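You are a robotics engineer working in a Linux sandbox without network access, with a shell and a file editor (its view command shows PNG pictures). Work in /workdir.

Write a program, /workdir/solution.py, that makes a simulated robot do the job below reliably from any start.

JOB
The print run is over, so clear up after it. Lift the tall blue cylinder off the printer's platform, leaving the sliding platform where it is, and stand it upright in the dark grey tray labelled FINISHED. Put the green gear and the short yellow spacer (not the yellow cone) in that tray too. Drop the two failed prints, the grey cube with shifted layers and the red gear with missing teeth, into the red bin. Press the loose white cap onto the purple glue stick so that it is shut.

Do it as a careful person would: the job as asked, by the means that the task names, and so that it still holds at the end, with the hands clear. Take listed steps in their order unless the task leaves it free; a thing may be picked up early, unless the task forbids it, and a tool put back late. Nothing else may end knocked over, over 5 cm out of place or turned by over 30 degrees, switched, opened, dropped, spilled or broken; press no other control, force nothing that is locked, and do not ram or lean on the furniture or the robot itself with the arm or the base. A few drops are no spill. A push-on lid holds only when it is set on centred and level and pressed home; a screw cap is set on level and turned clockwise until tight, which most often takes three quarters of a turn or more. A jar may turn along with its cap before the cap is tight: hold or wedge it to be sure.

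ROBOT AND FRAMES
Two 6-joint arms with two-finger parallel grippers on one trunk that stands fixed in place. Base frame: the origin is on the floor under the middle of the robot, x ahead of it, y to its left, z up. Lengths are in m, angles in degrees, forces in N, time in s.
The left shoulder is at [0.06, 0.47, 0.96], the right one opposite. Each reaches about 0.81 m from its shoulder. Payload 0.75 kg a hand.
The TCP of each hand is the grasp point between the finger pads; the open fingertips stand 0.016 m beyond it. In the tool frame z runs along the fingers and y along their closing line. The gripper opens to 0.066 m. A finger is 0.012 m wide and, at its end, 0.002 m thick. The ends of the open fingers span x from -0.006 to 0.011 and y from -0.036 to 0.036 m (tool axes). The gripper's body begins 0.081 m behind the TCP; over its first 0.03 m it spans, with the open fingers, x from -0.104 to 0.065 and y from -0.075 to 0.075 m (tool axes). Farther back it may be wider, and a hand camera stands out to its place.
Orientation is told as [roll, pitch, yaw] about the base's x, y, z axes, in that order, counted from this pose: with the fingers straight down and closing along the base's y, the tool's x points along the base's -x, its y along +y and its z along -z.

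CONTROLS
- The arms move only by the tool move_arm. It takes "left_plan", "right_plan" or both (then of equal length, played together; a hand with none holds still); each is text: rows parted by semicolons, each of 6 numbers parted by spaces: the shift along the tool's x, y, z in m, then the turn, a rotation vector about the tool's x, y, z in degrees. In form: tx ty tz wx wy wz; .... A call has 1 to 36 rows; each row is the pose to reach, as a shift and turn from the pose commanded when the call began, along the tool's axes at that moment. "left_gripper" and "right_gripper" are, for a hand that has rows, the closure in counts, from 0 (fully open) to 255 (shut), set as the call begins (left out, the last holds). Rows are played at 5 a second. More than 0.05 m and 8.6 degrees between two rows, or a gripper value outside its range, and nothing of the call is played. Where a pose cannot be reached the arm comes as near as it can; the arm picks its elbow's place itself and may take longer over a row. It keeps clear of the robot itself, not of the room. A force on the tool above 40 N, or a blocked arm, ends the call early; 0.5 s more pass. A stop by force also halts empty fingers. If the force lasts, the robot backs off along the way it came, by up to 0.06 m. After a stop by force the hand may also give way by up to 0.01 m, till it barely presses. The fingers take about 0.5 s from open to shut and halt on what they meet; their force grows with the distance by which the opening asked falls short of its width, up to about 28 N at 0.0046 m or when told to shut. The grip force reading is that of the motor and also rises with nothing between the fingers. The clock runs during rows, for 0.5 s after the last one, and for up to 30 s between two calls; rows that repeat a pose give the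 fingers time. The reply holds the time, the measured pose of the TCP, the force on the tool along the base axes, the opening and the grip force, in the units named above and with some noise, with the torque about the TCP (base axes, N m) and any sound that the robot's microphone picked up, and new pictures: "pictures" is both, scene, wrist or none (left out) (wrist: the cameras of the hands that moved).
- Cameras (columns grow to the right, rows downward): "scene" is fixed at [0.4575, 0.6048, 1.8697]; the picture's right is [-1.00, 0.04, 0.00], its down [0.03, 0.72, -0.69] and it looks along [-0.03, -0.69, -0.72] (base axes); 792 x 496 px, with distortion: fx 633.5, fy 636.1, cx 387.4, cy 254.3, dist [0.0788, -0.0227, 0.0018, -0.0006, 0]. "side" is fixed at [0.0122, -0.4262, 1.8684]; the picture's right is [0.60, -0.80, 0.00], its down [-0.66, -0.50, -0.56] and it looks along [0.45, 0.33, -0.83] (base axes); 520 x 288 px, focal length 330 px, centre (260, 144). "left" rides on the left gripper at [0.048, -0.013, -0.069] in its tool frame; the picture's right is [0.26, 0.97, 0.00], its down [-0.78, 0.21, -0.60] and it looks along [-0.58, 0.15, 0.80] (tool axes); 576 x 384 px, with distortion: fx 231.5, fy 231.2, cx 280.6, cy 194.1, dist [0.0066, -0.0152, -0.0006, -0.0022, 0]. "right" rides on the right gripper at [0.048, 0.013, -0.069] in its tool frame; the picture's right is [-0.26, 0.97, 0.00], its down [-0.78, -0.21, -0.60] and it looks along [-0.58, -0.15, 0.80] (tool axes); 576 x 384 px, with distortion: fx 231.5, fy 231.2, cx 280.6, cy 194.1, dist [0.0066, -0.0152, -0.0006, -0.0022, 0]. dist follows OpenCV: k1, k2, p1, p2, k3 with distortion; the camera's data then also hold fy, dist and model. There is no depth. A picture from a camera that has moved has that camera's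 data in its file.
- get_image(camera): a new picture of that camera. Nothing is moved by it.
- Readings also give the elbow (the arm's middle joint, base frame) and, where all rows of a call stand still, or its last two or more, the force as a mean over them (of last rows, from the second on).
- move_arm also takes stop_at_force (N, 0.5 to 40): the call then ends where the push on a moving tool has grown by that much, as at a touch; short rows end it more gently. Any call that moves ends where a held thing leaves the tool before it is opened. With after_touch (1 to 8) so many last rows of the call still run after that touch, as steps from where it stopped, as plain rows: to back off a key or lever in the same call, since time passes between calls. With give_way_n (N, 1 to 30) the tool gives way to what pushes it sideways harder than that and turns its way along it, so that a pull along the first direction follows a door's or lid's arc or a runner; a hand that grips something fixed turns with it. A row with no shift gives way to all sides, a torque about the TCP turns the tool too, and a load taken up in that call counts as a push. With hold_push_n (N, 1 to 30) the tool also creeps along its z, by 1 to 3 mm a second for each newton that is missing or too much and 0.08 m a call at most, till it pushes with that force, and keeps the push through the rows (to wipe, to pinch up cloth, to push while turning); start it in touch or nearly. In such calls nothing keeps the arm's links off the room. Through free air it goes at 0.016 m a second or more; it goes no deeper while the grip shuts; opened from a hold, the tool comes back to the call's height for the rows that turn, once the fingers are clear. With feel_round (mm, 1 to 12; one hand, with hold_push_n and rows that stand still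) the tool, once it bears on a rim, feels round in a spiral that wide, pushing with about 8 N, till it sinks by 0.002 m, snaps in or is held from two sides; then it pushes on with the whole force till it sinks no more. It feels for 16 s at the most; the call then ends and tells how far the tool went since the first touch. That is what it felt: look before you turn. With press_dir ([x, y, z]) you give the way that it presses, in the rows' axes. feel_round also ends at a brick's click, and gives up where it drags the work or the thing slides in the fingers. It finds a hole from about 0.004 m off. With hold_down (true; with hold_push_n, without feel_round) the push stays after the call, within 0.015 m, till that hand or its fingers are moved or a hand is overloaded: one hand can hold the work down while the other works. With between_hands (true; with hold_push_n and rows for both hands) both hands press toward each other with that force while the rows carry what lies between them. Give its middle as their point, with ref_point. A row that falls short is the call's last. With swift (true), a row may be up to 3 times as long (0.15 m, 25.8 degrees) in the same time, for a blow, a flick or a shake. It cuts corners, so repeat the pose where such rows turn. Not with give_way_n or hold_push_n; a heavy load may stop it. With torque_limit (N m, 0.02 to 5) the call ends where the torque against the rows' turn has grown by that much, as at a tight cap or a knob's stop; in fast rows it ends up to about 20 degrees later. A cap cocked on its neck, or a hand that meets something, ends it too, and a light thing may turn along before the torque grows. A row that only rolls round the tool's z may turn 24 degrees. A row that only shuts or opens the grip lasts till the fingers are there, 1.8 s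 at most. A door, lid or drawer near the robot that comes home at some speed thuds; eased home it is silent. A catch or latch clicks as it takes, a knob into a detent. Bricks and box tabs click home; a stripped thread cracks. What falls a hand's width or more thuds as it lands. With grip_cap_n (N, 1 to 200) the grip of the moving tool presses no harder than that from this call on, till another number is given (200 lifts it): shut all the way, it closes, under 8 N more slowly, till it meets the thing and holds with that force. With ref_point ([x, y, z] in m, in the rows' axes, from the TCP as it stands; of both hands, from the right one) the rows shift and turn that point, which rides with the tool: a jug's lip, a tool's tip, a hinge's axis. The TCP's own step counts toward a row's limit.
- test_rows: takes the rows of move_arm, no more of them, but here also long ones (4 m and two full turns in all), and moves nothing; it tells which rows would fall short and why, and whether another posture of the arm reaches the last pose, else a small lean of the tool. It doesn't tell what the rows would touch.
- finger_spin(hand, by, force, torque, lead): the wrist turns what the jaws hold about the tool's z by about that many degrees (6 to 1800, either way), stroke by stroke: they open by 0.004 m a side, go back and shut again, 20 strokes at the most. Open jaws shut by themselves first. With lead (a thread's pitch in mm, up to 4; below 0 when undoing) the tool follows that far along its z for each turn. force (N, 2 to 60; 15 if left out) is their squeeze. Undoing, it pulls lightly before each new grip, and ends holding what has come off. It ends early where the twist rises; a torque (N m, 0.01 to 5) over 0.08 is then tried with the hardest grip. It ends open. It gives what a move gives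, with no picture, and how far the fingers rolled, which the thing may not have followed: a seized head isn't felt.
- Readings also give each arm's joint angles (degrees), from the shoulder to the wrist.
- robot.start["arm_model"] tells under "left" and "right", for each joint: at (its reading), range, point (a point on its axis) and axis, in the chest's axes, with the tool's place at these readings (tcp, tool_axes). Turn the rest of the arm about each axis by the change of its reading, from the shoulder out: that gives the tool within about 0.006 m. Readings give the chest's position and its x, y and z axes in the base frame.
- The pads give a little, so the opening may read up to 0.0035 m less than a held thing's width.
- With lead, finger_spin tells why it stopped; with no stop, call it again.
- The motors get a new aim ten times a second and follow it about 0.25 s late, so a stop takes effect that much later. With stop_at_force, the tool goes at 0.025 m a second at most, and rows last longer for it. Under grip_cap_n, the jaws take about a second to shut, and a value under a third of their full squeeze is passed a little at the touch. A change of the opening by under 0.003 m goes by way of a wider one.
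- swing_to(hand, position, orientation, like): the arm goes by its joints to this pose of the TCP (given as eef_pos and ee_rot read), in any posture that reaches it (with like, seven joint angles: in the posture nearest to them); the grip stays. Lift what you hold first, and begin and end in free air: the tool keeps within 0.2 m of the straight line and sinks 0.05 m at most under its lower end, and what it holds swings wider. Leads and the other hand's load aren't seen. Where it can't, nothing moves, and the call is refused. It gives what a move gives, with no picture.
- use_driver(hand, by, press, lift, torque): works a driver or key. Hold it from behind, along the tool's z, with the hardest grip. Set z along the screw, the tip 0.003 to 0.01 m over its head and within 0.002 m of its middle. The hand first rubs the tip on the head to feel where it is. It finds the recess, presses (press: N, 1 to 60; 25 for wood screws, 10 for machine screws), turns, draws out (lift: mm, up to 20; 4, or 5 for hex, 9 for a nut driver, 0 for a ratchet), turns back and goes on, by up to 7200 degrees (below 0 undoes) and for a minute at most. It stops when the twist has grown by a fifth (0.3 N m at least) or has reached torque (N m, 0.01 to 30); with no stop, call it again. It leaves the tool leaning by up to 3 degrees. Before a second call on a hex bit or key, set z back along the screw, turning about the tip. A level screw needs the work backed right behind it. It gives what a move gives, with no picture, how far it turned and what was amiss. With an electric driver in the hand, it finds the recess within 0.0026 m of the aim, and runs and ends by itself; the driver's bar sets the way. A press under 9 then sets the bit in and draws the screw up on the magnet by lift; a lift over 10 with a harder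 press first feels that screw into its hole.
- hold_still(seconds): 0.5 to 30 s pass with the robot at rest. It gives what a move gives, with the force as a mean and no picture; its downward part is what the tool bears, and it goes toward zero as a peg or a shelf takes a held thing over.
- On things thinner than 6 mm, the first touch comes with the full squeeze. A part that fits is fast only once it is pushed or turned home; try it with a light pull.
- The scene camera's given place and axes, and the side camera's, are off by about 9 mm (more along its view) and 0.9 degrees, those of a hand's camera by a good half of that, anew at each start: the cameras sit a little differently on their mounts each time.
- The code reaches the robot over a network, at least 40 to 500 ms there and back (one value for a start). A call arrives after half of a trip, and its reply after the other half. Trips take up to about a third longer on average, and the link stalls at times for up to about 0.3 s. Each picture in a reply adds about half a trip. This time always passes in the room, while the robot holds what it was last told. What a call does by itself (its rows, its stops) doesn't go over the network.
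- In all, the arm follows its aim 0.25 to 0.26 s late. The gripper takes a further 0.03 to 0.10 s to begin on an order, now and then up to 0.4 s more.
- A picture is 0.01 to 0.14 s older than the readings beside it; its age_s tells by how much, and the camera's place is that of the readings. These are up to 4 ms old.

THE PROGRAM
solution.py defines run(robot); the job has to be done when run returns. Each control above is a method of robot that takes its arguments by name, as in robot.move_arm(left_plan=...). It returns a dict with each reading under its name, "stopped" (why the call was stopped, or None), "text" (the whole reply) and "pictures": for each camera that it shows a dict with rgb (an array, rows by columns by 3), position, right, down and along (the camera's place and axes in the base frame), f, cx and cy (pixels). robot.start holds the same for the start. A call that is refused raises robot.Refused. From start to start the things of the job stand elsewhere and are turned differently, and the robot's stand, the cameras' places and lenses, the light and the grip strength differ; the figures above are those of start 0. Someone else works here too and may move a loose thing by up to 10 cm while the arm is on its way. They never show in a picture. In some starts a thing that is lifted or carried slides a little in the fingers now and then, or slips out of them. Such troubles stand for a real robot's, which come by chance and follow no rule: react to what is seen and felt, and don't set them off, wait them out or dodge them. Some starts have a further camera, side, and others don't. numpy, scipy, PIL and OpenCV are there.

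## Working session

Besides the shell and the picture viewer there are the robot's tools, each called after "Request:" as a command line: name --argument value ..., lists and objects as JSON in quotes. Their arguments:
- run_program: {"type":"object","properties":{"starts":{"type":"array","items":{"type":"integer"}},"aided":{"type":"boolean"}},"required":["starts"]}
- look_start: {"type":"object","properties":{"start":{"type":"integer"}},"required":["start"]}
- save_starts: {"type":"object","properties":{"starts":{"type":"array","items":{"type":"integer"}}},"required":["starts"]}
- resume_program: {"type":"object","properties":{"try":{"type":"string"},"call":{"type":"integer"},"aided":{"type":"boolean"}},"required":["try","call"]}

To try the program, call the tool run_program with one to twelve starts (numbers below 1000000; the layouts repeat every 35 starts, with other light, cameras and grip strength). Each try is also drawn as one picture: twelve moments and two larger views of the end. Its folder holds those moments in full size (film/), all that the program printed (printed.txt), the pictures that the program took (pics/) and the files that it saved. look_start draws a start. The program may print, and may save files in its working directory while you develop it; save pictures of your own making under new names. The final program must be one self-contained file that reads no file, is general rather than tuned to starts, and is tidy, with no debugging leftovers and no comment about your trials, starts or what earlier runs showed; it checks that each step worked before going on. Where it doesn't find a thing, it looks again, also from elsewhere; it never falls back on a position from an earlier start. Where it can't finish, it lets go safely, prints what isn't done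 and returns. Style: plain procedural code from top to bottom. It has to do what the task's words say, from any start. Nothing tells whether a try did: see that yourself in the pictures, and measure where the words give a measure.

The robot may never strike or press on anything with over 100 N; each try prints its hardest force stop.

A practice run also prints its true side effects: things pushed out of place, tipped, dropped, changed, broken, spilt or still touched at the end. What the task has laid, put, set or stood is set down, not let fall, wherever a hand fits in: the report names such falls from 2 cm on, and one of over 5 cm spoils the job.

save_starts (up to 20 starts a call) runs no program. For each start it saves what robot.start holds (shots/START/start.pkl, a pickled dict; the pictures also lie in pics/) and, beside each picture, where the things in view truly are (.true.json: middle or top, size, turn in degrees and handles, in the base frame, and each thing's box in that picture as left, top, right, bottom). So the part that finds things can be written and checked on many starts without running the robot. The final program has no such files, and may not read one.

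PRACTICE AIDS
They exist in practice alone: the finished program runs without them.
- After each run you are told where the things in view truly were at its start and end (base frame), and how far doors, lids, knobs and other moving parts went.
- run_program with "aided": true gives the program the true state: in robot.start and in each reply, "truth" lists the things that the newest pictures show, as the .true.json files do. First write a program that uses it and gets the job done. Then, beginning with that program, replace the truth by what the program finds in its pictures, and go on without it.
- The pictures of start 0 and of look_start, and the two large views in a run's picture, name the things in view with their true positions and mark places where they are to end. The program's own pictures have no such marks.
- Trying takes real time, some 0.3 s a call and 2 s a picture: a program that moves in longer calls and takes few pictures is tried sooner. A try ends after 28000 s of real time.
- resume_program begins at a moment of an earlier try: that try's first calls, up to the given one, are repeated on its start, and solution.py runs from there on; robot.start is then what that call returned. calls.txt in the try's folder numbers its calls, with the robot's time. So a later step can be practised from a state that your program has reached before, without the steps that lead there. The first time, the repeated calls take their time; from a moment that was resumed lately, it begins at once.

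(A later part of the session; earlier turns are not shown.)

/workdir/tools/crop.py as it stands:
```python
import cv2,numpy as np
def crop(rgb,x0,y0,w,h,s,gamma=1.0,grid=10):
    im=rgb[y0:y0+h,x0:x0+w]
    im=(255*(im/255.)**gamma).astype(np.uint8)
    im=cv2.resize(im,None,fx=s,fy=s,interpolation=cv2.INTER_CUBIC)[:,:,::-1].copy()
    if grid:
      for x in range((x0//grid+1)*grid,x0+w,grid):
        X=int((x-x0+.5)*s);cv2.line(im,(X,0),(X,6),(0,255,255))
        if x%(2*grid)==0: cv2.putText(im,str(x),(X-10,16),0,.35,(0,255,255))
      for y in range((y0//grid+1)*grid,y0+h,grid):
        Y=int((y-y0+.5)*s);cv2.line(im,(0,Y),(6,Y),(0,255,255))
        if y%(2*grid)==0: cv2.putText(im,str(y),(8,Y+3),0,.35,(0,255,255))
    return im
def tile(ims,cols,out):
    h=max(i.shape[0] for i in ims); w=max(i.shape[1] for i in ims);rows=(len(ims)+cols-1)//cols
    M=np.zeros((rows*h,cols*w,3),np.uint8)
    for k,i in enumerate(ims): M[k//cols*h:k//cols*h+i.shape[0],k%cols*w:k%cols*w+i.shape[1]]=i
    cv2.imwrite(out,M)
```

```bash
cd /workdir && cat src/f_plan.py
```

```text
# ---------------------------------------------------------------- choosing poses and routes

PINCH = np.array([0.003, 0.0, 0.008])
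ENOUGH_ROOM = 0.014
STAND_OFF = 0.065
TOPPLING = ("cylinder", "cap", "stick")


def backed(tool, distance):
    return dict(tool, at=tool["at"] - distance * tool["turn"][:, 2])


def raised(tool, height):
    return dict(tool, at=tool["at"] + height * UP)


def hand_balls(gap, load=None):
    """The hand and its load as balls in the tool frame: x, y, z, radius, and 1 where it may touch the table."""
    rail = grid([-0.009, 0.009], np.linspace(-0.062, 0.062, 9), [-0.087])
    mount = grid(np.linspace(-0.093, -0.035, 5), [-0.012, 0.012], [-0.1, -0.117])
    camera = grid([0.03, 0.05], [-0.013, 0.013], [-0.075])
    balls = [[*point, 0.015, 0] for point in np.r_[rail, mount, camera]]
    balls += [[0, 0, -back, 0.038, 0] for back in np.arange(0.11, 0.24, 0.03)]
    for back in (0, 0.006, 0.013, 0.021, 0.03, 0.04, 0.05, 0.062, 0.074, 0.086):
        xs = np.clip([-0.004 - 0.3 * back, 0.009 + 0.22 * back], -0.023, 0.023)
        section = grid(xs, gap / 2 + np.array([0, min(0.003 + 0.44 * back, 0.024)]), [0.016 - back])
        balls += [[x, sign * y, z, 0, 1] for x, y, z in section for sign in (-1, 1)]
    if load:
        balls += [[*point, 0, 1] for point in corners(load)[::3]]
    return np.array(balls)


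def obstacles(cell, without=()):
    """All that the hand must keep off, as prisms."""
    held = [cell[side]["load"]["name"] for side in SIDE if cell[side]["load"]]
    if cell["printer"] is None:
        rows = [[*PRINTER_AREA.mean(0), 0, *np.ptp(PRINTER_AREA, axis=0) / 2, 0, TABLE, 1.6]]
    else:
        x, y = cell["printer"]
        rows = [[x + 0.02, y, 0, 0.115, 0.11, 0, TABLE, PLATFORM], [x + 0.24, y + 0.05, 0, 0.2, 0.26, 0, TABLE, 1.6]]
    for name, thing in cell["things"].items():
        if name not in without and name not in held:
            rows += prisms(thing)
    return np.array(rows)


def room(tools, balls, rows):
    """For each tool pose, the least distance from the hand to an obstacle or the table."""
    points = np.array([placed(tool, balls[:, :3]) for tool in tools])
    rows = rows[prism_distances([tool["at"] for tool in tools], rows).min(0) < 0.26]
    over_table = points[..., 2] - TABLE + balls[:, 4] * 2 * ENOUGH_ROOM
    free = np.minimum(prism_distances(points, rows).min(-1, initial=1), over_table)
    return (free - balls[:, 3]).min(1)


def best_option(side, options, balls, rows, enough=ENOUGH_ROOM):
    """Of (cost, tool poses) options, the reachable one with the most room in millimetres less its cost."""
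    best = dict(merit=-np.inf, room=-np.inf, tool=None)
    for cost, tools in sorted(options, key=lambda option: option[0]):
        if 1000 * enough - cost <= best["merit"]:
            break
        postures = [posture(side, tool) for tool in tools]
        if any(angles is None for angles in postures):
            continue
        _, _, elbow, _, wrist, _ = np.min(postures, axis=0)
        cost += 0.25 * max(0, 50 - elbow) + 0.3 * max(0, 25 - wrist) * (tilt_of(tools[0]) < FLAT)
        free = min(room(tools, balls, rows).min(), enough)
        merit = 1000 * free - cost - 6000 * max(0, 0.005 - free)
        if merit > best["merit"]:
            best = dict(merit=merit, room=free, tool=tools[0], hover=tools[-1], elbow=elbow)
    return best


def opening(name):
    return min(FULL_GAP, SHAPES[name]["width"] + 0.028)


def loose_gap(name):
    """How far the fingers open to let go: just a little, except beside what topples easily."""
    return opening(name) if name in TOPPLING else SHAPES[name]["width"] + 0.009


def yaws_toward(side, point, tilt, step=15):
    """Yaws to try at a place, each with its cost. A flat hand stays in line with its arm."""
    turns = [0] if tilt > FLAT else np.arange(-105, 106, step)
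    return [(bearing(point - shoulder(side)) + by, abs(by) / 30) for by in turns]


def way_in(tool):
    """The poses that the open hand passes on its way to a grip and back."""
    return [tool, backed(tool, 0.03), backed(tool, STAND_OFF), raised(tool, 0.02)]


def choose_grip(cell, side, thing, tilt, cramped):
    """The best pose to take a thing with, for one arm and tilt. A cramped grip is higher up and may lean."""
    name, options = thing["name"], []
    tips = 0.0025 + 0.008 * np.cos(np.radians(tilt)) + 0.007 * abs(np.sin(np.radians(tilt)))
    point = thing["at"] + UP * (max(SHAPES[name]["hold"], tips) + 0.004 * cramped)
    for yaw, cost in yaws_toward(side, point, tilt, 7.5):
        if name == "cube":
            skew = (yaw - bearing(thing["turn"][:, 0]) + 45) % 180 - 45
            cost += min(abs(skew), abs(skew - 90) + 10) / 2.5
        for sideways in (0, -12, 12) if cramped and name not in TOPPLING else [0]:
            axes = rz(yaw) @ turn([sideways, 0, 0]) @ hand_axes(0, tilt)
            options.append((cost + abs(sideways) / 3, way_in(dict(at=point - axes @ PINCH, turn=axes))))
    return best_option(side, options, hand_balls(opening(name)), obstacles(cell, [name]))


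def as_load(tool, thing):
    """A thing's pose in the tool frame once the fingers have centred it and squared it to their pads."""
    held = placed(thing, UP * SHAPES[thing["name"]]["hold"])
    axes = tool["turn"].T @ thing["turn"]
    axes = aligning(axes[:, 2], axes[:, 2] * [1, 0, 1]) @ axes
    return dict(name=thing["name"], at=relative(tool, held) * [1, 0, 1] - axes[:, 2] * SHAPES[thing["name"]]["hold"], turn=axes)


def upright_at(load, point, axes):
    """The tool pose, near these axes, that stands the load upright on a point."""
    axes = aligning(axes @ load["turn"][:, 2], UP) @ axes
    return dict(at=point - axes @ load["at"], turn=axes)


def way_out(tool, goal):
    """The poses that the hand passes on its way to a goal and back. It leaves the bin on a slant, to stay in reach."""
    if goal != "bin":
        return [tool, raised(tool, HOVER[goal])]
    rise = max(HOVER[goal], TABLE + SHAPES[goal]["height"] + HOVER[goal] - tool["at"][2])
    return [backed(raised(tool, step), step) for step in np.linspace(0, rise / (1 - tool["turn"][2, 2]), 2 + int(rise / 0.03))]


def to_shoulder(point):
    """The step from a point to the nearer shoulder."""
    return min((shoulder(side) - point for side in SIDE), key=np.linalg.norm)


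def goal_spots(cell, name, goal):
    """Places for a thing's foot at a goal, and the cost of each."""
    if goal == "stick":
        return placed(cell["things"]["stick"], UP * SEATED)[None], [0]
    if name == "stick":
        toward = bearing(to_shoulder(cell["stick home"]))
        return cell["stick home"] + np.array([0.035 * rz(toward + by)[:, 0] for by in (0, -30, 30)]), [0, 2, 2]
    if goal == "table":
        spots = grid(np.arange(0.25, 0.65, 0.02), np.arange(-0.45, 0.4, 0.02), [TABLE])
        spots = spots[inside(cell["ground"], spots[:, :2])]
        gaps = prism_distances(spots + 0.01 * UP, obstacles(cell, [name])).min(1)
        boxed = np.array([any(within(box, spot) for box in boxes(cell)) for spot in spots], bool)
        return spots[~boxed], (40 * np.abs(spots[:, 1]) + 200 * np.maximum(0.08 - gaps, 0))[~boxed]
    length, width, wall = SHAPES[goal]["walls"]
    half = np.array([length, width]) - wall - SHAPES[name]["radius"] - 0.011
    liked = np.array(LIKED_SPOTS[name])
    if goal == "tray":
        spots = grid(np.linspace(-half[0], half[0], 7), np.linspace(-half[1], half[1], 13), [0.004])
    else:
        spots = np.concatenate([grid(x + np.array([-0.012, 0, 0.012]), y - np.sign(y) * np.array([0, 0.012]),
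                                     np.arange(0.02, 0.16, 0.015)) for x, y in liked])
    astray = np.linalg.norm(spots[:, None, :2] - liked, axis=2).min(1)
    return placed(cell["things"][goal], spots), 140 * astray + 70 * spots[:, 2]


def choose_release(cell, side, load, goal, earlier=None):
    """The best pose to let go of a load, upright, at a goal. Only what is dropped may be tipped for more reach."""
    tilt = np.degrees(np.arctan2(-load["turn"][0, 2], -load["turn"][2, 2]))
    spots, costs = goal_spots(cell, load["name"], goal)
    options = []
    for yaw, turn_cost in yaws_toward(side, np.mean(spots, axis=0), tilt) if len(spots) else []:
        for tipped in (0, 15, 30) if goal == "bin" else [0]:
            pose = upright_at(load, 0, hand_axes(yaw, tilt))
            swivel = turn(-tipped * rz(yaw)[:, 1])
            for spot, cost in zip(spots, costs):
                tool = dict(at=spot + swivel @ pose["at"], turn=swivel @ pose["turn"])
                if earlier:
                    cost += min(4, 150 * np.abs(tool["at"] - earlier["at"]).max() + 10 * np.abs(tool["turn"] - earlier["turn"]).max())
                options.append((cost + turn_cost + 0.8 * tipped, way_out(tool, goal)))
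    rows = obstacles(cell, [load["name"]] + ["stick"] * (goal == "stick"))
    return best_option(side, options, hand_balls(loose_gap(load["name"]), load), rows, 0.015 if goal == "bin" else 0.01)


def choose_transfer(cell, name, goal, cramped):
    """The arm and grip that suit both taking a thing and leaving it at a goal, or None."""
    thing, plans, best = cell["things"][name], [], None
    least, liked, most = TILTS.get(name, TILTS["others"])
    for side in SIDE:
        for tilt in np.arange(least, most + 1, 5):
            grip = choose_grip(cell, side, thing, tilt, cramped)
            if grip["room"] > (-0.003 if cramped else 0.003):
                plans.append(dict(grip, side=side, goal=goal, merit=grip["merit"] - abs(tilt - liked) / 12))
    for plan in sorted(plans, key=lambda plan: -plan["merit"]):
        if best and plan["merit"] + 10 < best["merit"]:
            break
        release = choose_release(cell, plan["side"], as_load(plan["tool"], thing), goal)
        if release["room"] > 0.002 and (not best or plan["merit"] + release["merit"] > best["merit"]):
            best = dict(plan, merit=plan["merit"] + release["merit"])
    return best


def choose_plan(cell, name):
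    """The best transfer for a thing: straight to its goal or, if that is awkward, first to an open place on the table."""
    best, final = None, GOALS.get(name, "table")
    for goal, cramped, cost in ((final, False, 0), (final, True, 5), ("table", False, 22), ("table", True, 27)):
        plan = choose_transfer(cell, name, goal, cramped) if not best or best["merit"] < 0 else None
        if plan and (not best or plan["merit"] - cost > best["merit"]):
            best = dict(plan, merit=plan["merit"] - cost)
    return best


def lifted(cell, side, angles, height):
    """Joint readings with the tool raised to a height, drawn in as far as the arm's reach needs."""
    tool = chain(side, angles + offsets(cell, side))
    if tool["at"][2] >= height:
        return angles
    wrist = tool["joints"][3] - shoulder(side) + (height - tool["at"][2]) * UP
    wrist[2] = min(wrist[2], 0.46)
    wrist[:2] *= min(1, np.sqrt(0.59 ** 2 - wrist[2] ** 2) / np.linalg.norm(wrist[:2]))
    return angles_for(cell, side, dict(tool, at=tool["at"] + shoulder(side) + wrist - tool["joints"][3]), angles)


def travel(cell, side, goal):
    """Takes the hand to a pose by the lowest route that keeps clear of everything."""
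    arm, end = cell[side], angles_for(cell, side, goal)
    if end is None:
        return False
    balls, rows, routes = hand_balls(arm["gap"], arm["load"]), obstacles(cell), []
    for height in (0, 1.04, 1.09, 1.14, 1.19, 1.24, 1.29):
        route = [arm["angles"], lifted(cell, side, arm["angles"], height), lifted(cell, side, end, height), end]
        steps = np.concatenate([np.linspace(a, b, int(np.abs(b - a).max() / 3) + 2) for a, b in zip(route, route[1:])])
        tools = [chain(side, angles + offsets(cell, side)) for angles in steps]
        free = room(tools, balls, rows)
        near = [free[k] - 0.003 + 0.1 * np.linalg.norm([tool["at"] - tools[k]["at"] for tool in tools], axis=1) for k in (0, -1)]
        routes.append(((free - np.minimum(np.minimum(*near), 0.03)).min(), route))
        if routes[-1][0] >= 0:
            break
    route = max(routes, key=lambda option: option[0])[1]
    return follow(cell, side, route[1:], 0.028 if arm["load"] else 0.04)


def choose_viewpoint(cell, side, point, distance, turned=0):
    """A pose from which a hand's camera has a clear view of a place."""
    rows, options, load = obstacles(cell), [], cell[side]["load"]
    ahead = distance * np.array([-0.7, 0, 0.5] if load else [0, 0, 1])
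    for tilt in range(-10, 56, 10):
        for yaw, _ in yaws_toward(side, point, tilt)[2:-2]:
            tool = dict(at=point - hand_axes(yaw, tilt) @ ahead, turn=hand_axes(yaw, tilt))
            sight = np.linspace(placed(tool, cell[side]["mount"]["position"]), point, 30)[:-6]
            blocked = prism_distances(sight, rows).min() < 0.012
            cost = abs(yaw - bearing(point - shoulder(side)) - turned) / 15 + abs(tilt - 5) / 8 + 15 * blocked
            options.append((cost, [tool]))
    return best_option(side, options, hand_balls(FULL_GAP, load), rows, 0.03)
```

View /workdir/runs/013_start32/film.png

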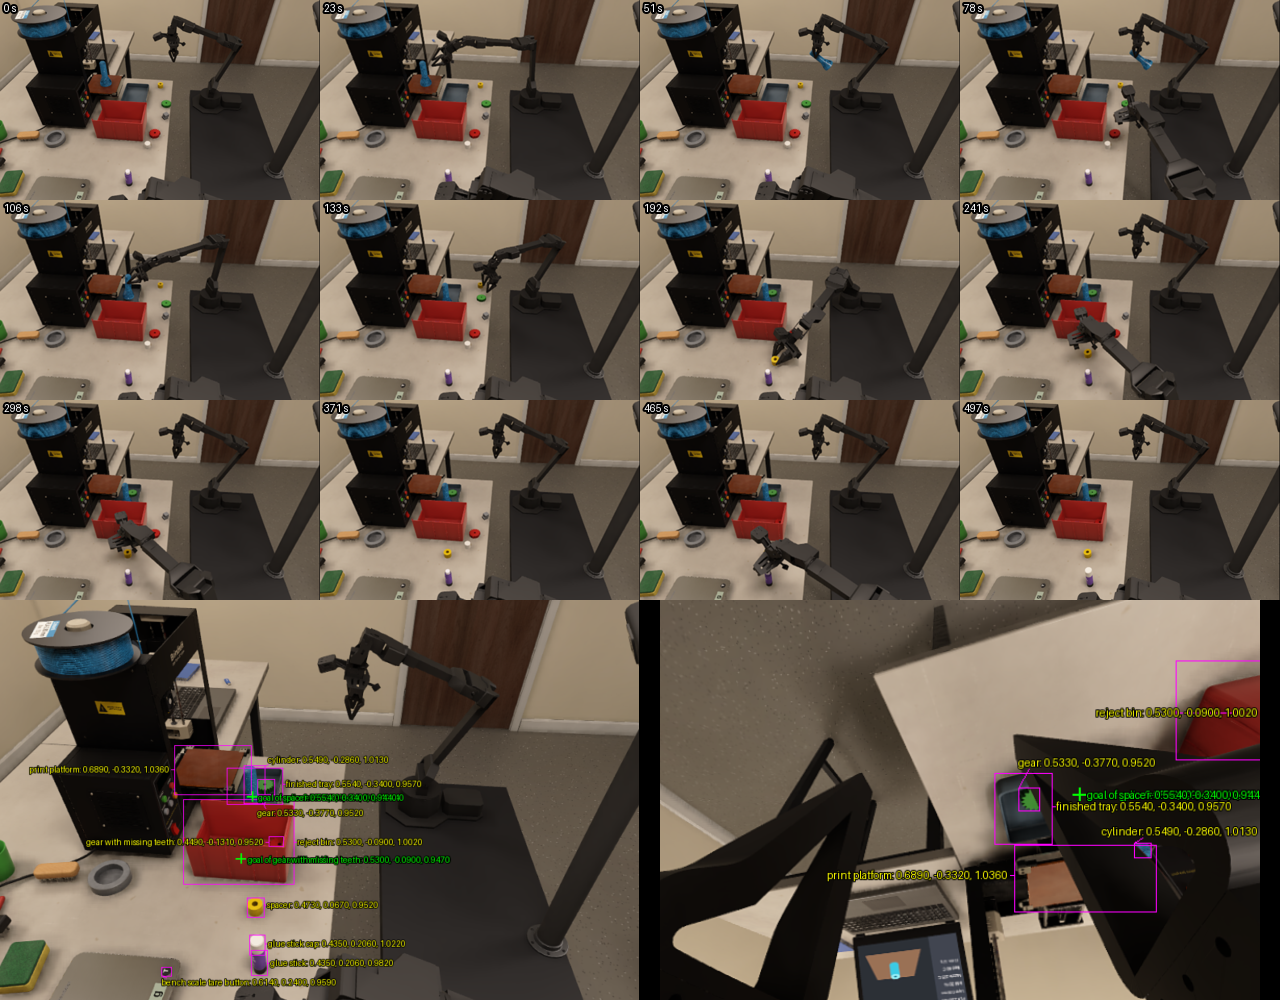

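```bash
cd /workdir && sed -n 1,70p runs/013_start32/trace.txt | cut -c1-200
```

```text
  1  see scene want None   bin,cap,cub,cyl,gre,red,spa,sti,tra 
  1  see side want None   bin,cub,cyl,gre,red,tra 
  5   see left want None   bin,cap,red,sti 
  7   see left want None    
  9   see right want None   cub,cyl,gre,red,spa,tra 
 11   see right want None   bin,cap,cub,cyl,gre,red,spa,tra 
 13   see right want None   bin,cap,cub,red,tra 
 13  surveyed {'bin': '[ 3. -1.  0.]', 'tra': '[ 5. -2.  0.]', 'cyl': '[2. 1. 0.]', 'sti': '[3. 3. 1.]', 'gre': '[-0.  0.  0.]', 'red': '[ 1.  2. -0.]', 'spa': '[ 0. -1.  0.]', 'cub': '[1. 1. 1.]', 'c
 13  == see_to cylinder
 13   plan cylinder ('tray', 'right', 60, 14, 23)
 14   gap 59.0 -> 58.9
 15   travel right True [ 611. -345. 1184.] tilt 60 miss 4 q [14  7 77 -1 36 -1]
 16   see right want cylinder OK [0.7 0.7 0.5] cyl 
 17   slide True [ 641. -338. 1165.] miss [ 0.9  0.2 -2. ] 1.3 F [-21.  -4.  -8.]
 18   see right want cylinder OK [0.  0.9 0.6] cyl 
 19   slide True [ 664. -332. 1151.] miss [ 1.  -0.5 -1.5] 1.5 F [-22.  -5.  -8.]
 20   gap 0.0 -> 31.2
 21   slide True [ 666. -333. 1172.] miss [-1.5  0.3 -2.1] 0.5 F [-25.  -4. -13.]
 22   slide True [ 649. -337. 1197.] miss [ 0.7 -0.8 -1.9] 0.6 F [  2.   1. -10.]
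 23   see right want None   cyl load [91.1  0.1 55.8] [-0.   1.1  0.4] lean 0.6/2
 24   travel right True [ 532. -302. 1101.] tilt 60 miss 2 q [ 21  -5 107   0  17  -2]
 25   see right want tray MISSING [ 4.1 -1.8  0.4]  load [91.1  0.1 55.8] [0.5 1.1 1.4] lean 0.1/1
 26   see scene want tray MISSING [ 4.1 -1.5  0.4] bin,cap,cub,gre,red,spa 
 27   see side want tray MISSING [ 4.1 -1.5  0.4] bin,cub,gre,red 
 27   == search tray
 27    == confirm tray
 28     travel right True [ 413. -378. 1032.] tilt 0 miss 5 q [16  2 94 -3 84  2]
 29     see right want tray MISSING [ 4.1 -0.7  0.4] cyl,spa load [91.2  0.1 55.1] [0.9 1.9 1.3] lean 60.7/61
 30     travel right True [ 405. -459. 1067.] tilt 0 miss 1 q [  3  -3  92  -3  91 -42]
 31     see right want tray MISSING [ 4.  -0.6  0.4] cub,cyl,gre load [91.4  0.1 54.9] [0.3 1.7 1.9] lean 60.4/60
 31    confirm tray -> False
 32    travel right True [ 290. -470. 1170.] tilt 8 miss 1 q [  1 -26  94  -3 103   1]
 34    == comb tray
 35     travel right True [ 375. -388. 1057.] tilt 0 miss 2 q [16 -7 98 -3 88  2]
 36     see right want tray MISSING  cub,cyl,gre,spa load [91.7  0.2 54.4] [0.  1.7 1.3] lean 60.2/60
 37     travel right True [ 376. -386. 1057.] tilt 0 miss 2 q [16 -6 97 -3 89  1]
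 38     see right want tray MISSING  cub,cyl,gre,spa load [91.9  0.2 54. ] [-0.6  1.9  1. ] lean 60.5/60
 39     travel right True [ 290. -470. 1170.] tilt 8 miss 1 q [  1 -26  94  -3 104   2]
 40     travel left True [ 320.  106. 1128.] tilt 20 miss 3 q [-53   6  72  -2  81  -2]
 41     see left want tray MISSING  bin,cap,red,sti 
 42     travel left True [ 483.  114. 1113.] tilt 30 miss 1 q [-40  20  57  -1  72  -2]
 43     see left want tray MISSING  bin 
 44     travel left True [ 360.  250. 1140.] tilt 0 miss 2 q [-36   5  68  -1 106  -3]
 45     see left want tray MISSING  bin,sti 
 46     travel left True [ 497.  278. 1128.] tilt 20 miss 1 q [-23  12  64  -2  84  -2]
 47     see left want tray MISSING   
 48     travel left True [ 304.  -34. 1093.] tilt 40 miss 1 q [-64  15  73  -2  52  -2]
 49      adopt left tray [ 510. -353.  937.] 0.70 [-2.3  0.8  0.5]
 49     see left want tray OK [ 0.5 -1.3  0.5] bin,cap,cub,gre,red,spa,tra 
 50     travel left True [ 290.  470. 1170.] tilt 8 miss 2 q [  0 -26  94  -1 104  -2]
 51     travel right True [ 409. -378. 1032.] tilt 0 miss 2 q [16  1 95 -3 85  1]
 52     see right want tray MISSING [ 0.5 -1.1  0.5] cyl,spa load [92.1  0.3 53.7] [-0.9  2.3  1.5] lean 61.1/60
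 53      ## moved tray [44.  9.  0.] tilt 0
 53     travel right True [ 496. -274. 1040.] tilt 0 miss 1 q [ 25  25  59  -3  97 -37]
 54     see right want tray MISSING  cyl load [92.4  0.3 53.3] [-0.9  2.   1.7] lean 61.2/61
 55     travel right True [ 230. -402. 1040.] tilt 0 miss 2 q [ 23 -33 124  -3  90   1]
 56      adopt right tray [ 563. -339.  939.] 0.71 [7.3 2.1 0.5]
 56     see right want tray OK [7.3 2.1 0.5] cyl,tra load [92.8  0.4 52.9] [-2.2  1.9  2.6] lean 61.1/60
 57     travel right True [ 460. -365. 1032.] tilt 0 miss 1 q [16 11 81 -3 88  1]
 58     see right want tray OK [0.5 2.1 0.5] cyl,tra load [92.6  0.4 53. ] [-1.6  1.1  4.1] lean 60.9/57
 58    comb tray -> True
 58   search tray -> True
 59   travel right True [ 530. -298. 1101.] tilt 61 miss 2 q [ 21  -5 108  -1  17  -1]
 60   see right want tray MISSING [0.5 2.1 0.5] cyl load [92.1  0.6 48.5] [-4.6  0.   3.2] lean 3.8/4
 61   see scene want tray MISSING [0.5 2.2 0.5] bin,cap,cub,gre,red,spa,sti 
 62   see side want tray MISSING [0.5 2.2 0.5] bin,cub,gre,red 
 63   slide True [ 528. -299. 1060.] miss [ 0.  -0.3  1.3] 5.0 F [2. 0. 7.]
 64   slide True [ 528. -299. 1043.] miss [ 1.3  0.4 11.1] 5.3 F [ 3.  2. 14.]
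 65   gap 59.0 -> 59.7
 66   slide True [ 486. -314. 1079.] miss [-1.7  0.8  6. ] 1.0 F [16.  6.  1.]
```

```bash
cd /workdir && cat src/e_world.py
```

```text
# ---------------------------------------------------------------- keeping track of the room

# Where each arm, fixed camera and thing has its values in the filter. An arm has six steady errors of
# its readings and six passing ones, which fade as it moves on; the others have a shift and a turn.
SLOTS = {"left": slice(0, 12), "right": slice(12, 24)}
SLOTS.update({name: slice(24 + 6 * k, 30 + 6 * k) for k, name in enumerate(["scene", "side", *SHAPES])})
STEADY = np.array([1.5, 1.0, 1.5, 3.0, 2.2, 1.5])
PASSING = np.array([0.15, 0.15, 0.2, 0.3, 0.25, 0.2])
WORK_AREA = np.array([[0.2, -0.68], [0.74, 0.56]])
PRINTER_AREA = np.array([[0.5, -0.55], [0.88, 0.1]])


def fade(cell, side, travel):
    keep, slot, spread = np.exp(-travel / 30), slice(SLOTS[side].start + 6, SLOTS[side].stop), cell["spread"]
    cell["errors"][slot] *= keep
    spread[slot] *= keep
    spread[:, slot] *= keep
    spread[slot, slot] += (1 - keep ** 2) * np.diag(PASSING ** 2)


def finger_corners(gap):
    """For each finger, in the tool frame: a point up its outer edge, its two tip corners, a point up its inner edge."""
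    half = np.array([[0.0143, 0.0138, -0.0135], [0.0083, 0.0007, 0.0165], [-0.0018, 0.0004, 0.0158], [-0.0119, 0.003, -0.0142]])
    return np.array([(half + [0, gap / 2, 0]) * [1, sign, 1] for sign in (1, -1)])


def find_mount(pictures, side):
    """Where a hand's camera truly sits in the tool frame, from the outline of the dark, open fingers."""
    s = SIDE[side]
    axes = np.array([[0.256 * s, 0.9667, 0], [-0.7757, 0.2054 * s, -0.5967], [-0.5769, 0.1528 * s, 0.8024]])
    position = np.array([0.0478, -0.01265 * s, -0.069])
    grey = cv2.GaussianBlur(np.float32([picture["rgb"] for picture in pictures]).mean((0, 3)), (0, 0), 0.7)
    ends = finger_corners(FULL_GAP)
    along = np.repeat(np.diff(ends, axis=1).reshape(6, 3), 8, axis=0)
    points = np.repeat(ends[:, :3].reshape(6, 3), 8, axis=0) + np.tile(np.linspace(0.15, 0.85, 8), 6)[:, None] * along

    def camera(error):
        return dict(lens(pictures[0]), position=position + error[:3], axes=axes @ turn(error[3:]).T)

    def rise(uv, normal, width):
        return sample(grey, uv + width * normal) - sample(grey, uv - width * normal)

    error = np.zeros(6)
    tangents = project(camera(error), points + 1e-3 * along) - project(camera(error), points)
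    normals = tangents[:, ::-1] * [1, -1] * np.repeat([-1, 1], 24)[:, None] / np.linalg.norm(tangents, axis=1)[:, None]
    shifts = grid(*[np.arange(-0.015, 0.0151, 0.001)] * 3)
    uv = project(camera(error), points - shifts[:, None])
    dark = sample(grey, uv - 2.5 * normals)
    error[:3] = shifts[np.clip(rise(uv, normals, 2.5) / (dark + 20), -1, 1).sum(1).argmax()]
    prior = np.diag(1 / np.array([0.005] * 3 + [0.35] * 3) ** 2)
    for reach in (5, 4, 3, 2, 2):
        uv, steps = project(camera(error), points), np.arange(-reach, reach + 0.01, 0.1)
        slope = rise(uv[:, None] + steps[:, None] * normals[:, None], normals[:, None], 0.8)
        offset = steps[slope.argmax(1)]
        weight = 4 * (slope.max(1) > 10) * (np.abs(offset) < reach - 0.05) / (1 + (3 * offset / reach) ** 2)
        rows = np.array([((project(camera(error + nudge), points) - uv) * normals).sum(1) / nudge.sum()
                         for nudge in np.diag([1e-5] * 3 + [1e-2] * 3)]).T
        error += np.linalg.solve(rows.T @ (rows * weight[:, None]) + prior, rows.T @ (weight * offset) - prior @ error)
    return camera(error)


def aimed(cell, view):
    """The view with its camera where the filter now puts it, and how the filter's errors move that camera."""
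    camera, slopes = view["camera"], np.zeros((6, len(cell["errors"])))
    if camera in SIDE:
        tool, mount = tool_pose(cell, camera), cell[camera]["mount"]
        slopes[:, SLOTS[camera]] = np.tile(tool["slopes"], 2)
        position, axes, pivot = placed(tool, mount["position"]), mount["axes"] @ tool["turn"].T, tool["at"]
    else:
        error, given = cell["errors"][SLOTS[camera]], view["given"]
        slopes[:, SLOTS[camera]] = np.eye(6)
        position = pivot = given["position"] + error[:3]
        axes = np.array([given["right"], given["down"], given["along"]]) @ turn(error[3:]).T
    return dict(view, position=position, axes=axes, pivot=pivot, slopes=slopes)


def arm_outlines(cell, side):
    """Sets of points that enclose an arm's links, its hand and its load."""
    tool, ball = tool_pose(cell, side), lathe((0.03, -0.04), (0.05, 0), (0.03, 0.04))[::4]
    root, elbow, wrist = tool["joints"][[0, 2, 3]]
    body = slab(0.17, 0.15, [-0.13, -0.06], 0.05, (-0.02, 0))
    fingers = slab(0.04, cell[side]["gap"] + 0.03, [-0.07, 0.016])
    return [np.r_[root + ball, elbow + ball], np.r_[elbow + ball, wrist + ball], np.r_[wrist + ball, placed(tool, body)],
            np.r_[placed(tool, fingers), corners(held_pose(cell, side)) if cell[side]["load"] else ball + wrist]]


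def make_view(cell, camera, picture):
    """A picture with its camera, white-balanced on the table top, with the robot's own parts left out."""
    rgb = picture["rgb"].astype(np.float32)
    view = aimed(cell, dict(lens(picture), camera=camera, given=picture, maps={}))
    view["open"] = np.pad(np.ones(np.subtract(rgb.shape[:2], 4), np.float32), 2)
    if camera in SIDE:
        ends = finger_corners(cell[camera]["gap"])
        fingers = [np.vstack([f[1:3], f[1] + 1.9 * (f[0] - f[1]), f[2] + 2.2 * (f[3] - f[2]), [-0.02, 0.1 * sign, -0.05]])
                   for f, sign in zip(ends, (1, -1))]
        view = masked(view, [placed(tool_pose(cell, camera), finger) for finger in fingers])
    else:
        view = masked(view, arm_outlines(cell, "left") + arm_outlines(cell, "right"))
    white = table_white(view, rgb, cell["white"].get(camera, np.float32([200, 183, 163])))
    cell["white"][camera] = white
    view["image"] = cv2.GaussianBlur(rgb / white, (0, 0), 0.7)
    view["hsv"] = cv2.cvtColor(view["image"], cv2.COLOR_RGB2HSV)
    return view


def leverage(arm):
    """Converts a small shift and turn about one point to those of a point that lies an arm away from it."""
    matrix = np.eye(6)
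    matrix[:3, 3:] = np.radians(np.cross(np.eye(3), arm).T)
    return matrix


def surprise(fit, expected):
    """The change of pose that the edges of a fit ask for."""
    return np.r_[fit["at"] - expected["at"], turn_vector(fit["turn"] @ expected["turn"].T)] + fit["free"]


def sight_slopes(view, thing):
    """How the filter's errors change where a view shows a thing."""
    slopes = -leverage(thing["at"] - view["pivot"]) @ view["slopes"]
    slopes[:, SLOTS[thing["name"]]] += np.eye(6)
    return slopes


def absorb(cell, view, fit):
    """Updates the filter with a fit, unless the two disagree."""
    thing, ray = cell["things"][fit["name"]], middle(fit) - view["position"]
    big = "walls" in SHAPES[fit["name"]]
    floor = np.diag([(0.002 if big else 0.0004) ** 2 + 0.003 ** 2 * ray @ ray] * 3 + [1 if big else 6] * 3)
    floor[:3, :3] += 0.015 ** 2 * np.outer(ray, ray)
    slopes, miss = sight_slopes(view, fit), surprise(fit, thing)
    weights = np.linalg.inv(slopes @ cell["spread"] @ slopes.T + fit["doubt"] + floor)
    if miss @ weights @ miss > 22:
        return False
    gain = cell["spread"] @ slopes.T @ weights
    change = gain @ miss
    cell["errors"] += change
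    spread = cell["spread"] - gain @ slopes @ cell["spread"]
    cell["spread"] = (spread + spread.T) / 2
    for name, other in cell["things"].items():
        cell["things"][name] = nudged(other, change[SLOTS[name]])
    thing = cell["things"][fit["name"]]
    thing["trust"] = max(thing["trust"], fit["sure"] * min(1, pixel_radius(view, fit) / 20))
    return True


def boxes(cell):
    return [cell["things"][name] for name in ("tray", "bin") if name in cell["things"]]


def resting_level(cell, name, at):
    """Height of what lies under a place: the table, the floor of the tray or bin, or the printer's platform."""
    if "walls" not in SHAPES[name] and any(within(box, at) for box in boxes(cell)):
        return TABLE + 0.004
    if name == "cap" and "stick" in cell["things"] and np.abs(at - placed(cell["things"]["stick"], UP * SEATED)).max() < 0.015:
        return TABLE + SEATED
    return PLATFORM if name == "cylinder" and at[2] > TABLE + 0.06 else TABLE


def believe(cell, thing, doubt=0.1, trust=0.0):
    """Starts to track a thing anew, standing upright at about this pose."""
    name, slot = thing["name"], SLOTS[thing["name"]]
    at = np.r_[thing["at"][:2], resting_level(cell, name, thing["at"])]
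    cell["things"][name] = dict(name=name, at=at, turn=rz(bearing(thing["turn"][:, 0])), trust=trust)
    cell["spread"][slot] = cell["spread"][:, slot] = 0
    cell["spread"][slot, slot] = np.diag(np.array([doubt, doubt, 0.0005 if at[2] == TABLE else 0.001, 0.3, 0.3, 30]) ** 2)


def adopt(cell, view, fit):
    """Takes a fit as a thing's new place, unless its height, size or lean rule that out."""
    before = dict(cell["things"]), cell["spread"].copy()
    believe(cell, fit)
    if absorb(cell, view, fit):
        return True
    cell["things"], cell["spread"] = before
    return False


def prism_corners(row):
    x, y, yaw, length, width, corner, low, high = row
    return placed(dict(at=np.array([x, y, 0]), turn=rz(yaw)), slab(2 * length, 2 * width, [low, high], corner))


def unhidden(cell, view, thing):
    """The view without the well-known things that may stand in front of this one."""
    screens, centre = [], middle(thing)
    for name, other in cell["things"].items():
        if name != thing["name"] and other["trust"] > 0.3:
            rows = prisms(other)
            now, nearer = prism_distances([centre, centre + 0.01 * (view["position"] - centre)], rows)
            big = "walls" in SHAPES[thing["name"]] and "walls" not in SHAPES[name]
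            screens += [prism_corners(row) for row, hides in zip(rows, nearer < now) if hides or big]
    return masked(view, screens)


def slack_in(cell, view, thing):
    """How far a fit may stray from the place and lean expected in this view."""
    if view["camera"] not in SIDE:
        return np.array([0.05, 0.05, 0.001, 0.3, 0.3, 10])
    slopes = sight_slopes(view, thing)
    slopes[:, SLOTS[thing["name"]]] = 0
    spread = np.sqrt(np.diag(slopes @ cell["spread"] @ slopes.T))
    return np.r_[0.05, 0.05, 0.003 + spread[2], 1 + spread[3:5], 10]


def candidates(cell, view, name, area, level, most=5):
    """Fits of a thing at its likeliest places in a rectangle, best first."""
    others = [other for other in cell["things"].values() if other["name"] != name]
    plain = SHAPES[name]["parts"][0][0] not in COLOURS
    bare = masked(view, [corners(other) for other in others if other["name"] == "bin" or
                         (plain and other["name"] in ("tray", "stick", "cylinder"))])
    fits = []
    for at in seeds(bare, name, *area, level)[:most]:
        start = dict(name=name, at=at, turn=np.eye(3))
        if showing(view, start) > 0.2:
            yaws = SHAPES[name].get("yaws", [0])
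            fits.append(fit_from(unhidden(cell, view, start), start, slack_in(cell, view, start), yaws))
    return sorted(fits, key=lambda fit: -fit["sure"])


def home_area(name):
    """The rectangle and the height at which a thing is to be looked for at first."""
    return (PRINTER_AREA, PLATFORM) if name == "cylinder" else (WORK_AREA, TABLE)


def track(cell, view, name, wanted=False):
    """Looks for one thing in a view, first where it is thought to be. True if the view shows it."""
    thing = cell["things"].get(name)
    area, level = home_area(name)
    if thing:
        clear = unhidden(cell, view, thing)
        in_sight = showing(clear, thing) > 0.3 and pixel_radius(view, thing) > 5
        if in_sight:
            yaws = (0, 90, 180, 270) if name == "cube" and thing["trust"] < 0.7 else (0,)
            fit = fit_from(clear, thing, slack_in(cell, view, thing), yaws)
            if thing["trust"] > 0.4 and fit["support"] > 0.55:
                fit["sure"] = max(fit["sure"], 0.5)
            in_place = np.linalg.norm(np.subtract(*project(view, np.array([middle(fit), middle(thing)])))) < pixel_radius(view, thing)
            if fit["sure"] > 0.45 and (absorb(cell, view, fit) or in_place and thing["trust"] > 0.3 and not wanted):
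                return True
            if fit["sure"] > 0.6 and adopt(cell, view, fit):
                return True
        if not (wanted or in_sight or thing["trust"] < 0.3):
            return False
        if thing["trust"] > 0.3:
            area, level = np.clip(thing["at"][:2] + [[-0.15], [0.15]], [0.15, -0.75], [0.9, 0.65]), thing["at"][2]
    for fit in candidates(cell, view, name, area, level):
        near = thing and np.linalg.norm(fit["at"] - thing["at"]) < 0.15
        better = fit["sure"] * min(1, pixel_radius(view, fit) / 20) > (thing["trust"] if thing else 0)
        if fit["sure"] > 0.45 and near and absorb(cell, view, fit):
            return True
        if fit["sure"] > (0.6 if thing else 0.4) and (near or better) and adopt(cell, view, fit):
            return True
    return False


def held_pose(cell, side):
    """The pose in the room of what a hand holds."""
    tool, load = tool_pose(cell, side), cell[side]["load"]
    return dict(load, at=placed(tool, load["at"]), turn=tool["turn"] @ load["turn"])


def measure_load(cell, side, view):
    """Fits what the hand holds, in the tool frame, since it may have slid in the fingers."""
    load = cell[side]["load"]
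    view = dict(view, position=cell[side]["mount"]["position"], axes=cell[side]["mount"]["axes"])
    slack = np.array([0.005, 0.001, 0.005, 2, 8, 2])
    fit = refine(view, vote(view, load, slack)[1], slack, load)
    if fit["support"] < 0.5:
        return False
    lever, miss = leverage(load["at"] - PINCH), surprise(fit, load)
    noise = fit["doubt"] + lever @ np.diag([0.0008] * 3 + [3] * 3) ** 2 @ lever.T
    for spread in ([0.0005, 0.0002, 0.0005, 0.4, 0.6, 0.4], [0.005, 0.0003, 0.005, 1, 6, 1]):
        prior = lever @ np.diag(spread) ** 2 @ lever.T
        weights = np.linalg.inv(prior + noise)
        if miss @ weights @ miss < 9:
            break
    cell[side]["load"] = nudged(load, prior @ weights @ miss)
    return True


def observe(cell, camera, picture, wanted=None):
    """Brings the filter up to date with one picture. Returns the names of the things that it shows."""
    view, shown = make_view(cell, camera, picture), set()
    held = [cell[side]["load"]["name"] for side in SIDE if cell[side]["load"]]
    if camera in SIDE and cell[camera]["load"]:
        if measure_load(cell, camera, view):
            shown.add(cell[camera]["load"]["name"])
        view = masked(view, [corners(held_pose(cell, camera))])
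    for name in SHAPES:
        if name not in held + cell["binned"] and track(cell, aimed(cell, view), name, name == wanted):
            shown.add(name)
    cell["shown"] = shown
    return shown


def glance(cell, wanted=None):
    """Takes pictures with the fixed cameras, until one shows what is wanted. Returns all that they show."""
    shown = set()
    for camera in cell["fixed"]:
        if wanted not in shown:
            shown |= observe(cell, camera, cell["robot"].get_image(camera=camera)["pictures"][camera], wanted)
    return shown


def look(cell, side, wanted=None):
    """Takes a picture with a hand's camera from where it is."""
    reply = play(cell, side, [cell[side]["aim"]], pictures="wrist")
    picture = reply["pictures"].get(side) or cell["robot"].get_image(camera=side)["pictures"][side]
    arm = cell[side]
    if len(arm["album"]) < 4 and arm["gap"] > FULL_GAP - 0.0004:
        arm["album"].append(picture)
        arm["mount"] = find_mount(arm["album"], side)
    return observe(cell, side, picture, wanted)


def set_up(robot):
    """The state of the whole job, with what the first pictures show."""
    start = robot.start
    size = max(slot.stop for slot in SLOTS.values())
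    cell = dict(robot=robot, things={}, binned=[], unclear=[], white={}, printer=None, ground=np.zeros((0, 2)), heard="",
                snapped=False, busy="right", errors=np.zeros(size), spread=np.zeros((size, size)),
                fixed=[camera for camera in ("scene", "side") if camera in start["pictures"]])
    for side in SIDE:
        cell["spread"][SLOTS[side], SLOTS[side]] = np.diag(np.r_[STEADY, PASSING] ** 2)
        album = [start["pictures"][side]]
        cell[side] = dict(load=None, ways=np.zeros(6, int), learnt=np.zeros((2, 6)), album=album, mount=find_mount(album, side))
    read(cell, start)
    for camera in cell["fixed"]:
        along = np.r_[start["pictures"][camera]["along"], 0, 0, 0]
        cell["spread"][SLOTS[camera], SLOTS[camera]] = np.diag([0.012 ** 2] * 3 + [1.2] * 3) + 0.02 ** 2 * np.outer(along, along)
        observe(cell, camera, start["pictures"][camera])
    return cell
```

```bash
cd /workdir && cat src/b_shapes.py; cat tools/sv.py; cat tools/lib.py
```

```text
# ---------------------------------------------------------------- the things

def lathe(*profile):
    """Corner points of a convex round body, given as (radius, height) pairs."""
    a = np.linspace(0, 2 * np.pi, 48, endpoint=False)
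    return np.concatenate([np.c_[r * np.cos(a), r * np.sin(a), np.full(48, z)] for r, z in profile])


def slab(length, width, heights, corner=0.0, shift=(0.0, 0.0)):
    """Corner points of a rounded rectangle, at each of the heights."""
    a = np.radians(np.arange(0, 360, 15) + 7.5)
    x = np.sign(np.cos(a)) * (length / 2 - corner) + corner * np.cos(a) + shift[0]
    y = np.sign(np.sin(a)) * (width / 2 - corner) + corner * np.sin(a) + shift[1]
    return np.concatenate([np.c_[x, y, np.full(24, z)] for z in heights])


def gear(colour):
    return dict(parts=[(colour, lathe((0.0273, 0), (0.0273, 0.016)))], lines=[lathe((0.0041, 0.016))],
                radius=0.027, height=0.016, teeth=18, width=0.054, hold=0.008)


# Parts are convex and have one colour each; lines lie on the top face. The fingers take a thing at
# the height "hold", where it is "width" wide. "walls" is half the outer size and the wall's thickness.
SHAPES = {
    "bin": dict(parts=[("red", np.r_[slab(0.228, 0.139, [0], 0.004), slab(0.233, 0.151, [0.124], 0.003)])],
                lines=[], radius=0.09, height=0.125, walls=(0.1175, 0.076, 0.008), yaws=(-15, 0, 15)),
    "tray": dict(parts=[("slate", np.r_[slab(0.131, 0.191, [0], 0.008), slab(0.142, 0.199, [0.033], 0.012)])],
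                 lines=[], radius=0.075, height=0.035, walls=(0.07, 0.1, 0.008), yaws=range(-40, 41, 20)),
    "cylinder": dict(parts=[("blue", lathe((0.0308, 0), (0.0308, 0.01), (0.0155, 0.0485))),
                            ("blue", lathe((0.0155, 0.0485), (0.0153, 0.131), (0.0107, 0.138)))],
                     lines=[], radius=0.03, height=0.138, width=0.031, hold=0.1),
    "stick": dict(parts=[("purple", lathe((0.0128, 0.0095), (0.0128, 0.0668))),
                         ("purple", lathe((0.0107, 0.0668), (0.0107, 0.0745))),
                         ("black", lathe((0.0129, 0), (0.0129, 0.0095))),
                         ("white", lathe((0.0083, 0.0745), (0.0083, 0.085)))],
                  lines=[lathe((0.0083, 0.085))], radius=0.014, height=0.085, width=0.0256, hold=0.045),
    "green gear": gear("green"),
    "red gear": gear("red"),
    "spacer": dict(parts=[("yellow", lathe((0.0168, 0), (0.0168, 0.024)))], lines=[lathe((0.0063, 0.024))],
                   radius=0.017, height=0.024, width=0.0336, hold=0.012),
    "cube": dict(parts=[("grey", slab(0.0246, 0.0246, [0, 0.0095], shift=(-0.0041, -0.0009))),
                        ("grey", slab(0.0246, 0.0246, [0.0095, 0.018], shift=(0.0005, -0.0009))),
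                        ("grey", slab(0.0246, 0.0246, [0.018, 0.025], shift=(0.0041, 0.0013)))],
                 lines=[slab(0.0246, 0.0246, [0.025], shift=(0.0041, 0.0013))],
                 radius=0.015, height=0.025, yaws=range(0, 360, 20), width=0.027, hold=0.012),
    "cap": dict(parts=[("white", lathe((0.0138, 0), (0.0138, 0.0253), (0.0121, 0.028)))], lines=[],
                radius=0.014, height=0.028, width=0.0276, hold=0.015),
}


def middle(thing):
    return placed(thing, UP * SHAPES[thing["name"]]["height"] / 2)


def corners(thing):
    return placed(thing, np.concatenate([points for _, points in SHAPES[thing["name"]]["parts"]]))


def within(box, point, margin=0.0):
    """Whether a point lies over the inside of the tray or bin, at least a margin from its walls."""
    length, width, wall = SHAPES[box["name"]]["walls"]
    return bool((np.abs(relative(box, point)[..., :2]) < np.array([length, width]) - wall - margin).all())


def prisms(thing):
    """A thing as upright prisms: rows of x, y, yaw, half length, half width, corner radius, bottom, top."""
    shape = SHAPES[thing["name"]]
    rows = []
    if "walls" in shape:
        length, width, wall = shape["walls"]
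        for sign in (-1, 1):
            for x, y, *half in ((length - wall / 2, 0, wall / 2, width), (0, width - wall / 2, length, wall / 2)):
                at = placed(thing, sign * np.array([x, y, 0]))
                rows.append([*at[:2], bearing(thing["turn"][:, 0]), *half, 0, TABLE, TABLE + shape["height"]])
        return rows
    for _, points in shape["parts"]:
        points = placed(thing, points)
        centre, size, yaw = cv2.minAreaRect(np.float32(1000 * points[:, :2]))
        half = np.array(size) / 2000
        corner = half.min() if "yaws" not in shape and lean(thing) < 20 else 0
        rows.append([*np.array(centre) / 1000, yaw, *half, corner, points[:, 2].min(), points[:, 2].max()])
    return rows


def prism_distances(points, rows):
    """Signed distance from each point to each prism."""
    x, y, yaw, length, width, corner, low, high = np.float32(rows).T
    px, py, pz = np.moveaxis(np.float32(points), -1, 0)[..., None]
    cos, sin = np.cos(np.radians(yaw)), np.sin(np.radians(yaw))
    a = np.abs((px - x) * cos + (py - y) * sin) - (length - corner)
    b = np.abs((py - y) * cos - (px - x) * sin) - (width - corner)
    a = np.sqrt(np.maximum(a, 0) ** 2 + np.maximum(b, 0) ** 2) + np.minimum(np.maximum(a, b), 0) - corner
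    b = np.maximum(pz - high, low - pz)
    return np.sqrt(np.maximum(a, 0) ** 2 + np.maximum(b, 0) ** 2) + np.minimum(np.maximum(a, b), 0)
from lib import *
L,V=load_run(glob.glob('/workdir/runs/'+sys.argv[1])[0]);s=float(sys.argv[2]);tile([show(L,V,int(c),s) for c in sys.argv[3:]],int(1250/(576*s)),'/workdir/view/a.png')
import sys,glob,types,time
sys.path[:0]=['/workdir/tools']
from dev import shot,truth,pickle,json
from crop import crop,tile
exec(compile(''.join(open(f).read() for f in sorted(glob.glob('/workdir/src/*.py'))),'/workdir/build.py','exec'))
open('/workdir/build.py','w').write(''.join(open(f).read() for f in sorted(glob.glob('/workdir/src/*.py'))))
np.set_printoptions(suppress=True,linewidth=200,precision=3)
def draw(v,ths,s=1,col=(255,255,0)):
    im=cv2.resize((np.clip(v['image']*.75,0,1)*255).astype(np.uint8)[:,:,::-1],None,fx=s,fy=s,interpolation=cv2.INTER_CUBIC if s>=1 else cv2.INTER_AREA)
    im=(im*(.6+.4*cv2.resize(v['open'],None,fx=s,fy=s))[...,None]).astype(np.uint8)
    for t in ths:
        if (t['at']-v['position'])@v['axes'][2]<.02: continue
        sp,n,c=outline(v,t)
        for a in project(v,placed(t,sp)): cv2.circle(im,tuple((((a+.5)*s-.5)*16).round().astype(int)),10,col,-1,cv2.LINE_AA,4)
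    return im
def load_run(d):
    L,V=pickle.load(open(d+'/log.pkl','rb'))
    for _,_,r in L:
        for p in r.get('pictures',{}).values(): p['rgb']=cv2.imdecode(p['rgb'],cv2.IMREAD_COLOR)
    return L,V
def state_at(L,V,call,before=False):
    """call = number printed in the trace"""
    k=[i for i,v in enumerate(V) if v['call']==call-1][0]
    cell=pickle.loads(V[k]['state']);cam=V[k]['cam']
    if before:
        b=pickle.loads(V[k-1]['state']);cell['things']=b['things'];cell['spread']=b['spread'];cell['errors']=b['errors']
    return cell,cam,L[call-1][2]['pictures'][cam]
def show(L,V,call,s=.7):
    cell,cam,pic=state_at(L,V,call);v=make_view(cell,cam,pic)
    held={cell[h]['load']['name']:held_pose(cell,h) for h in SIDE if cell[h]['load']}
    im=draw(v,[t for k,t in {**cell['things'],**held}.items() if k not in cell['binned']],s);cv2.putText(im,str(call),(3,14),0,.5,(0,255,255));return im
```

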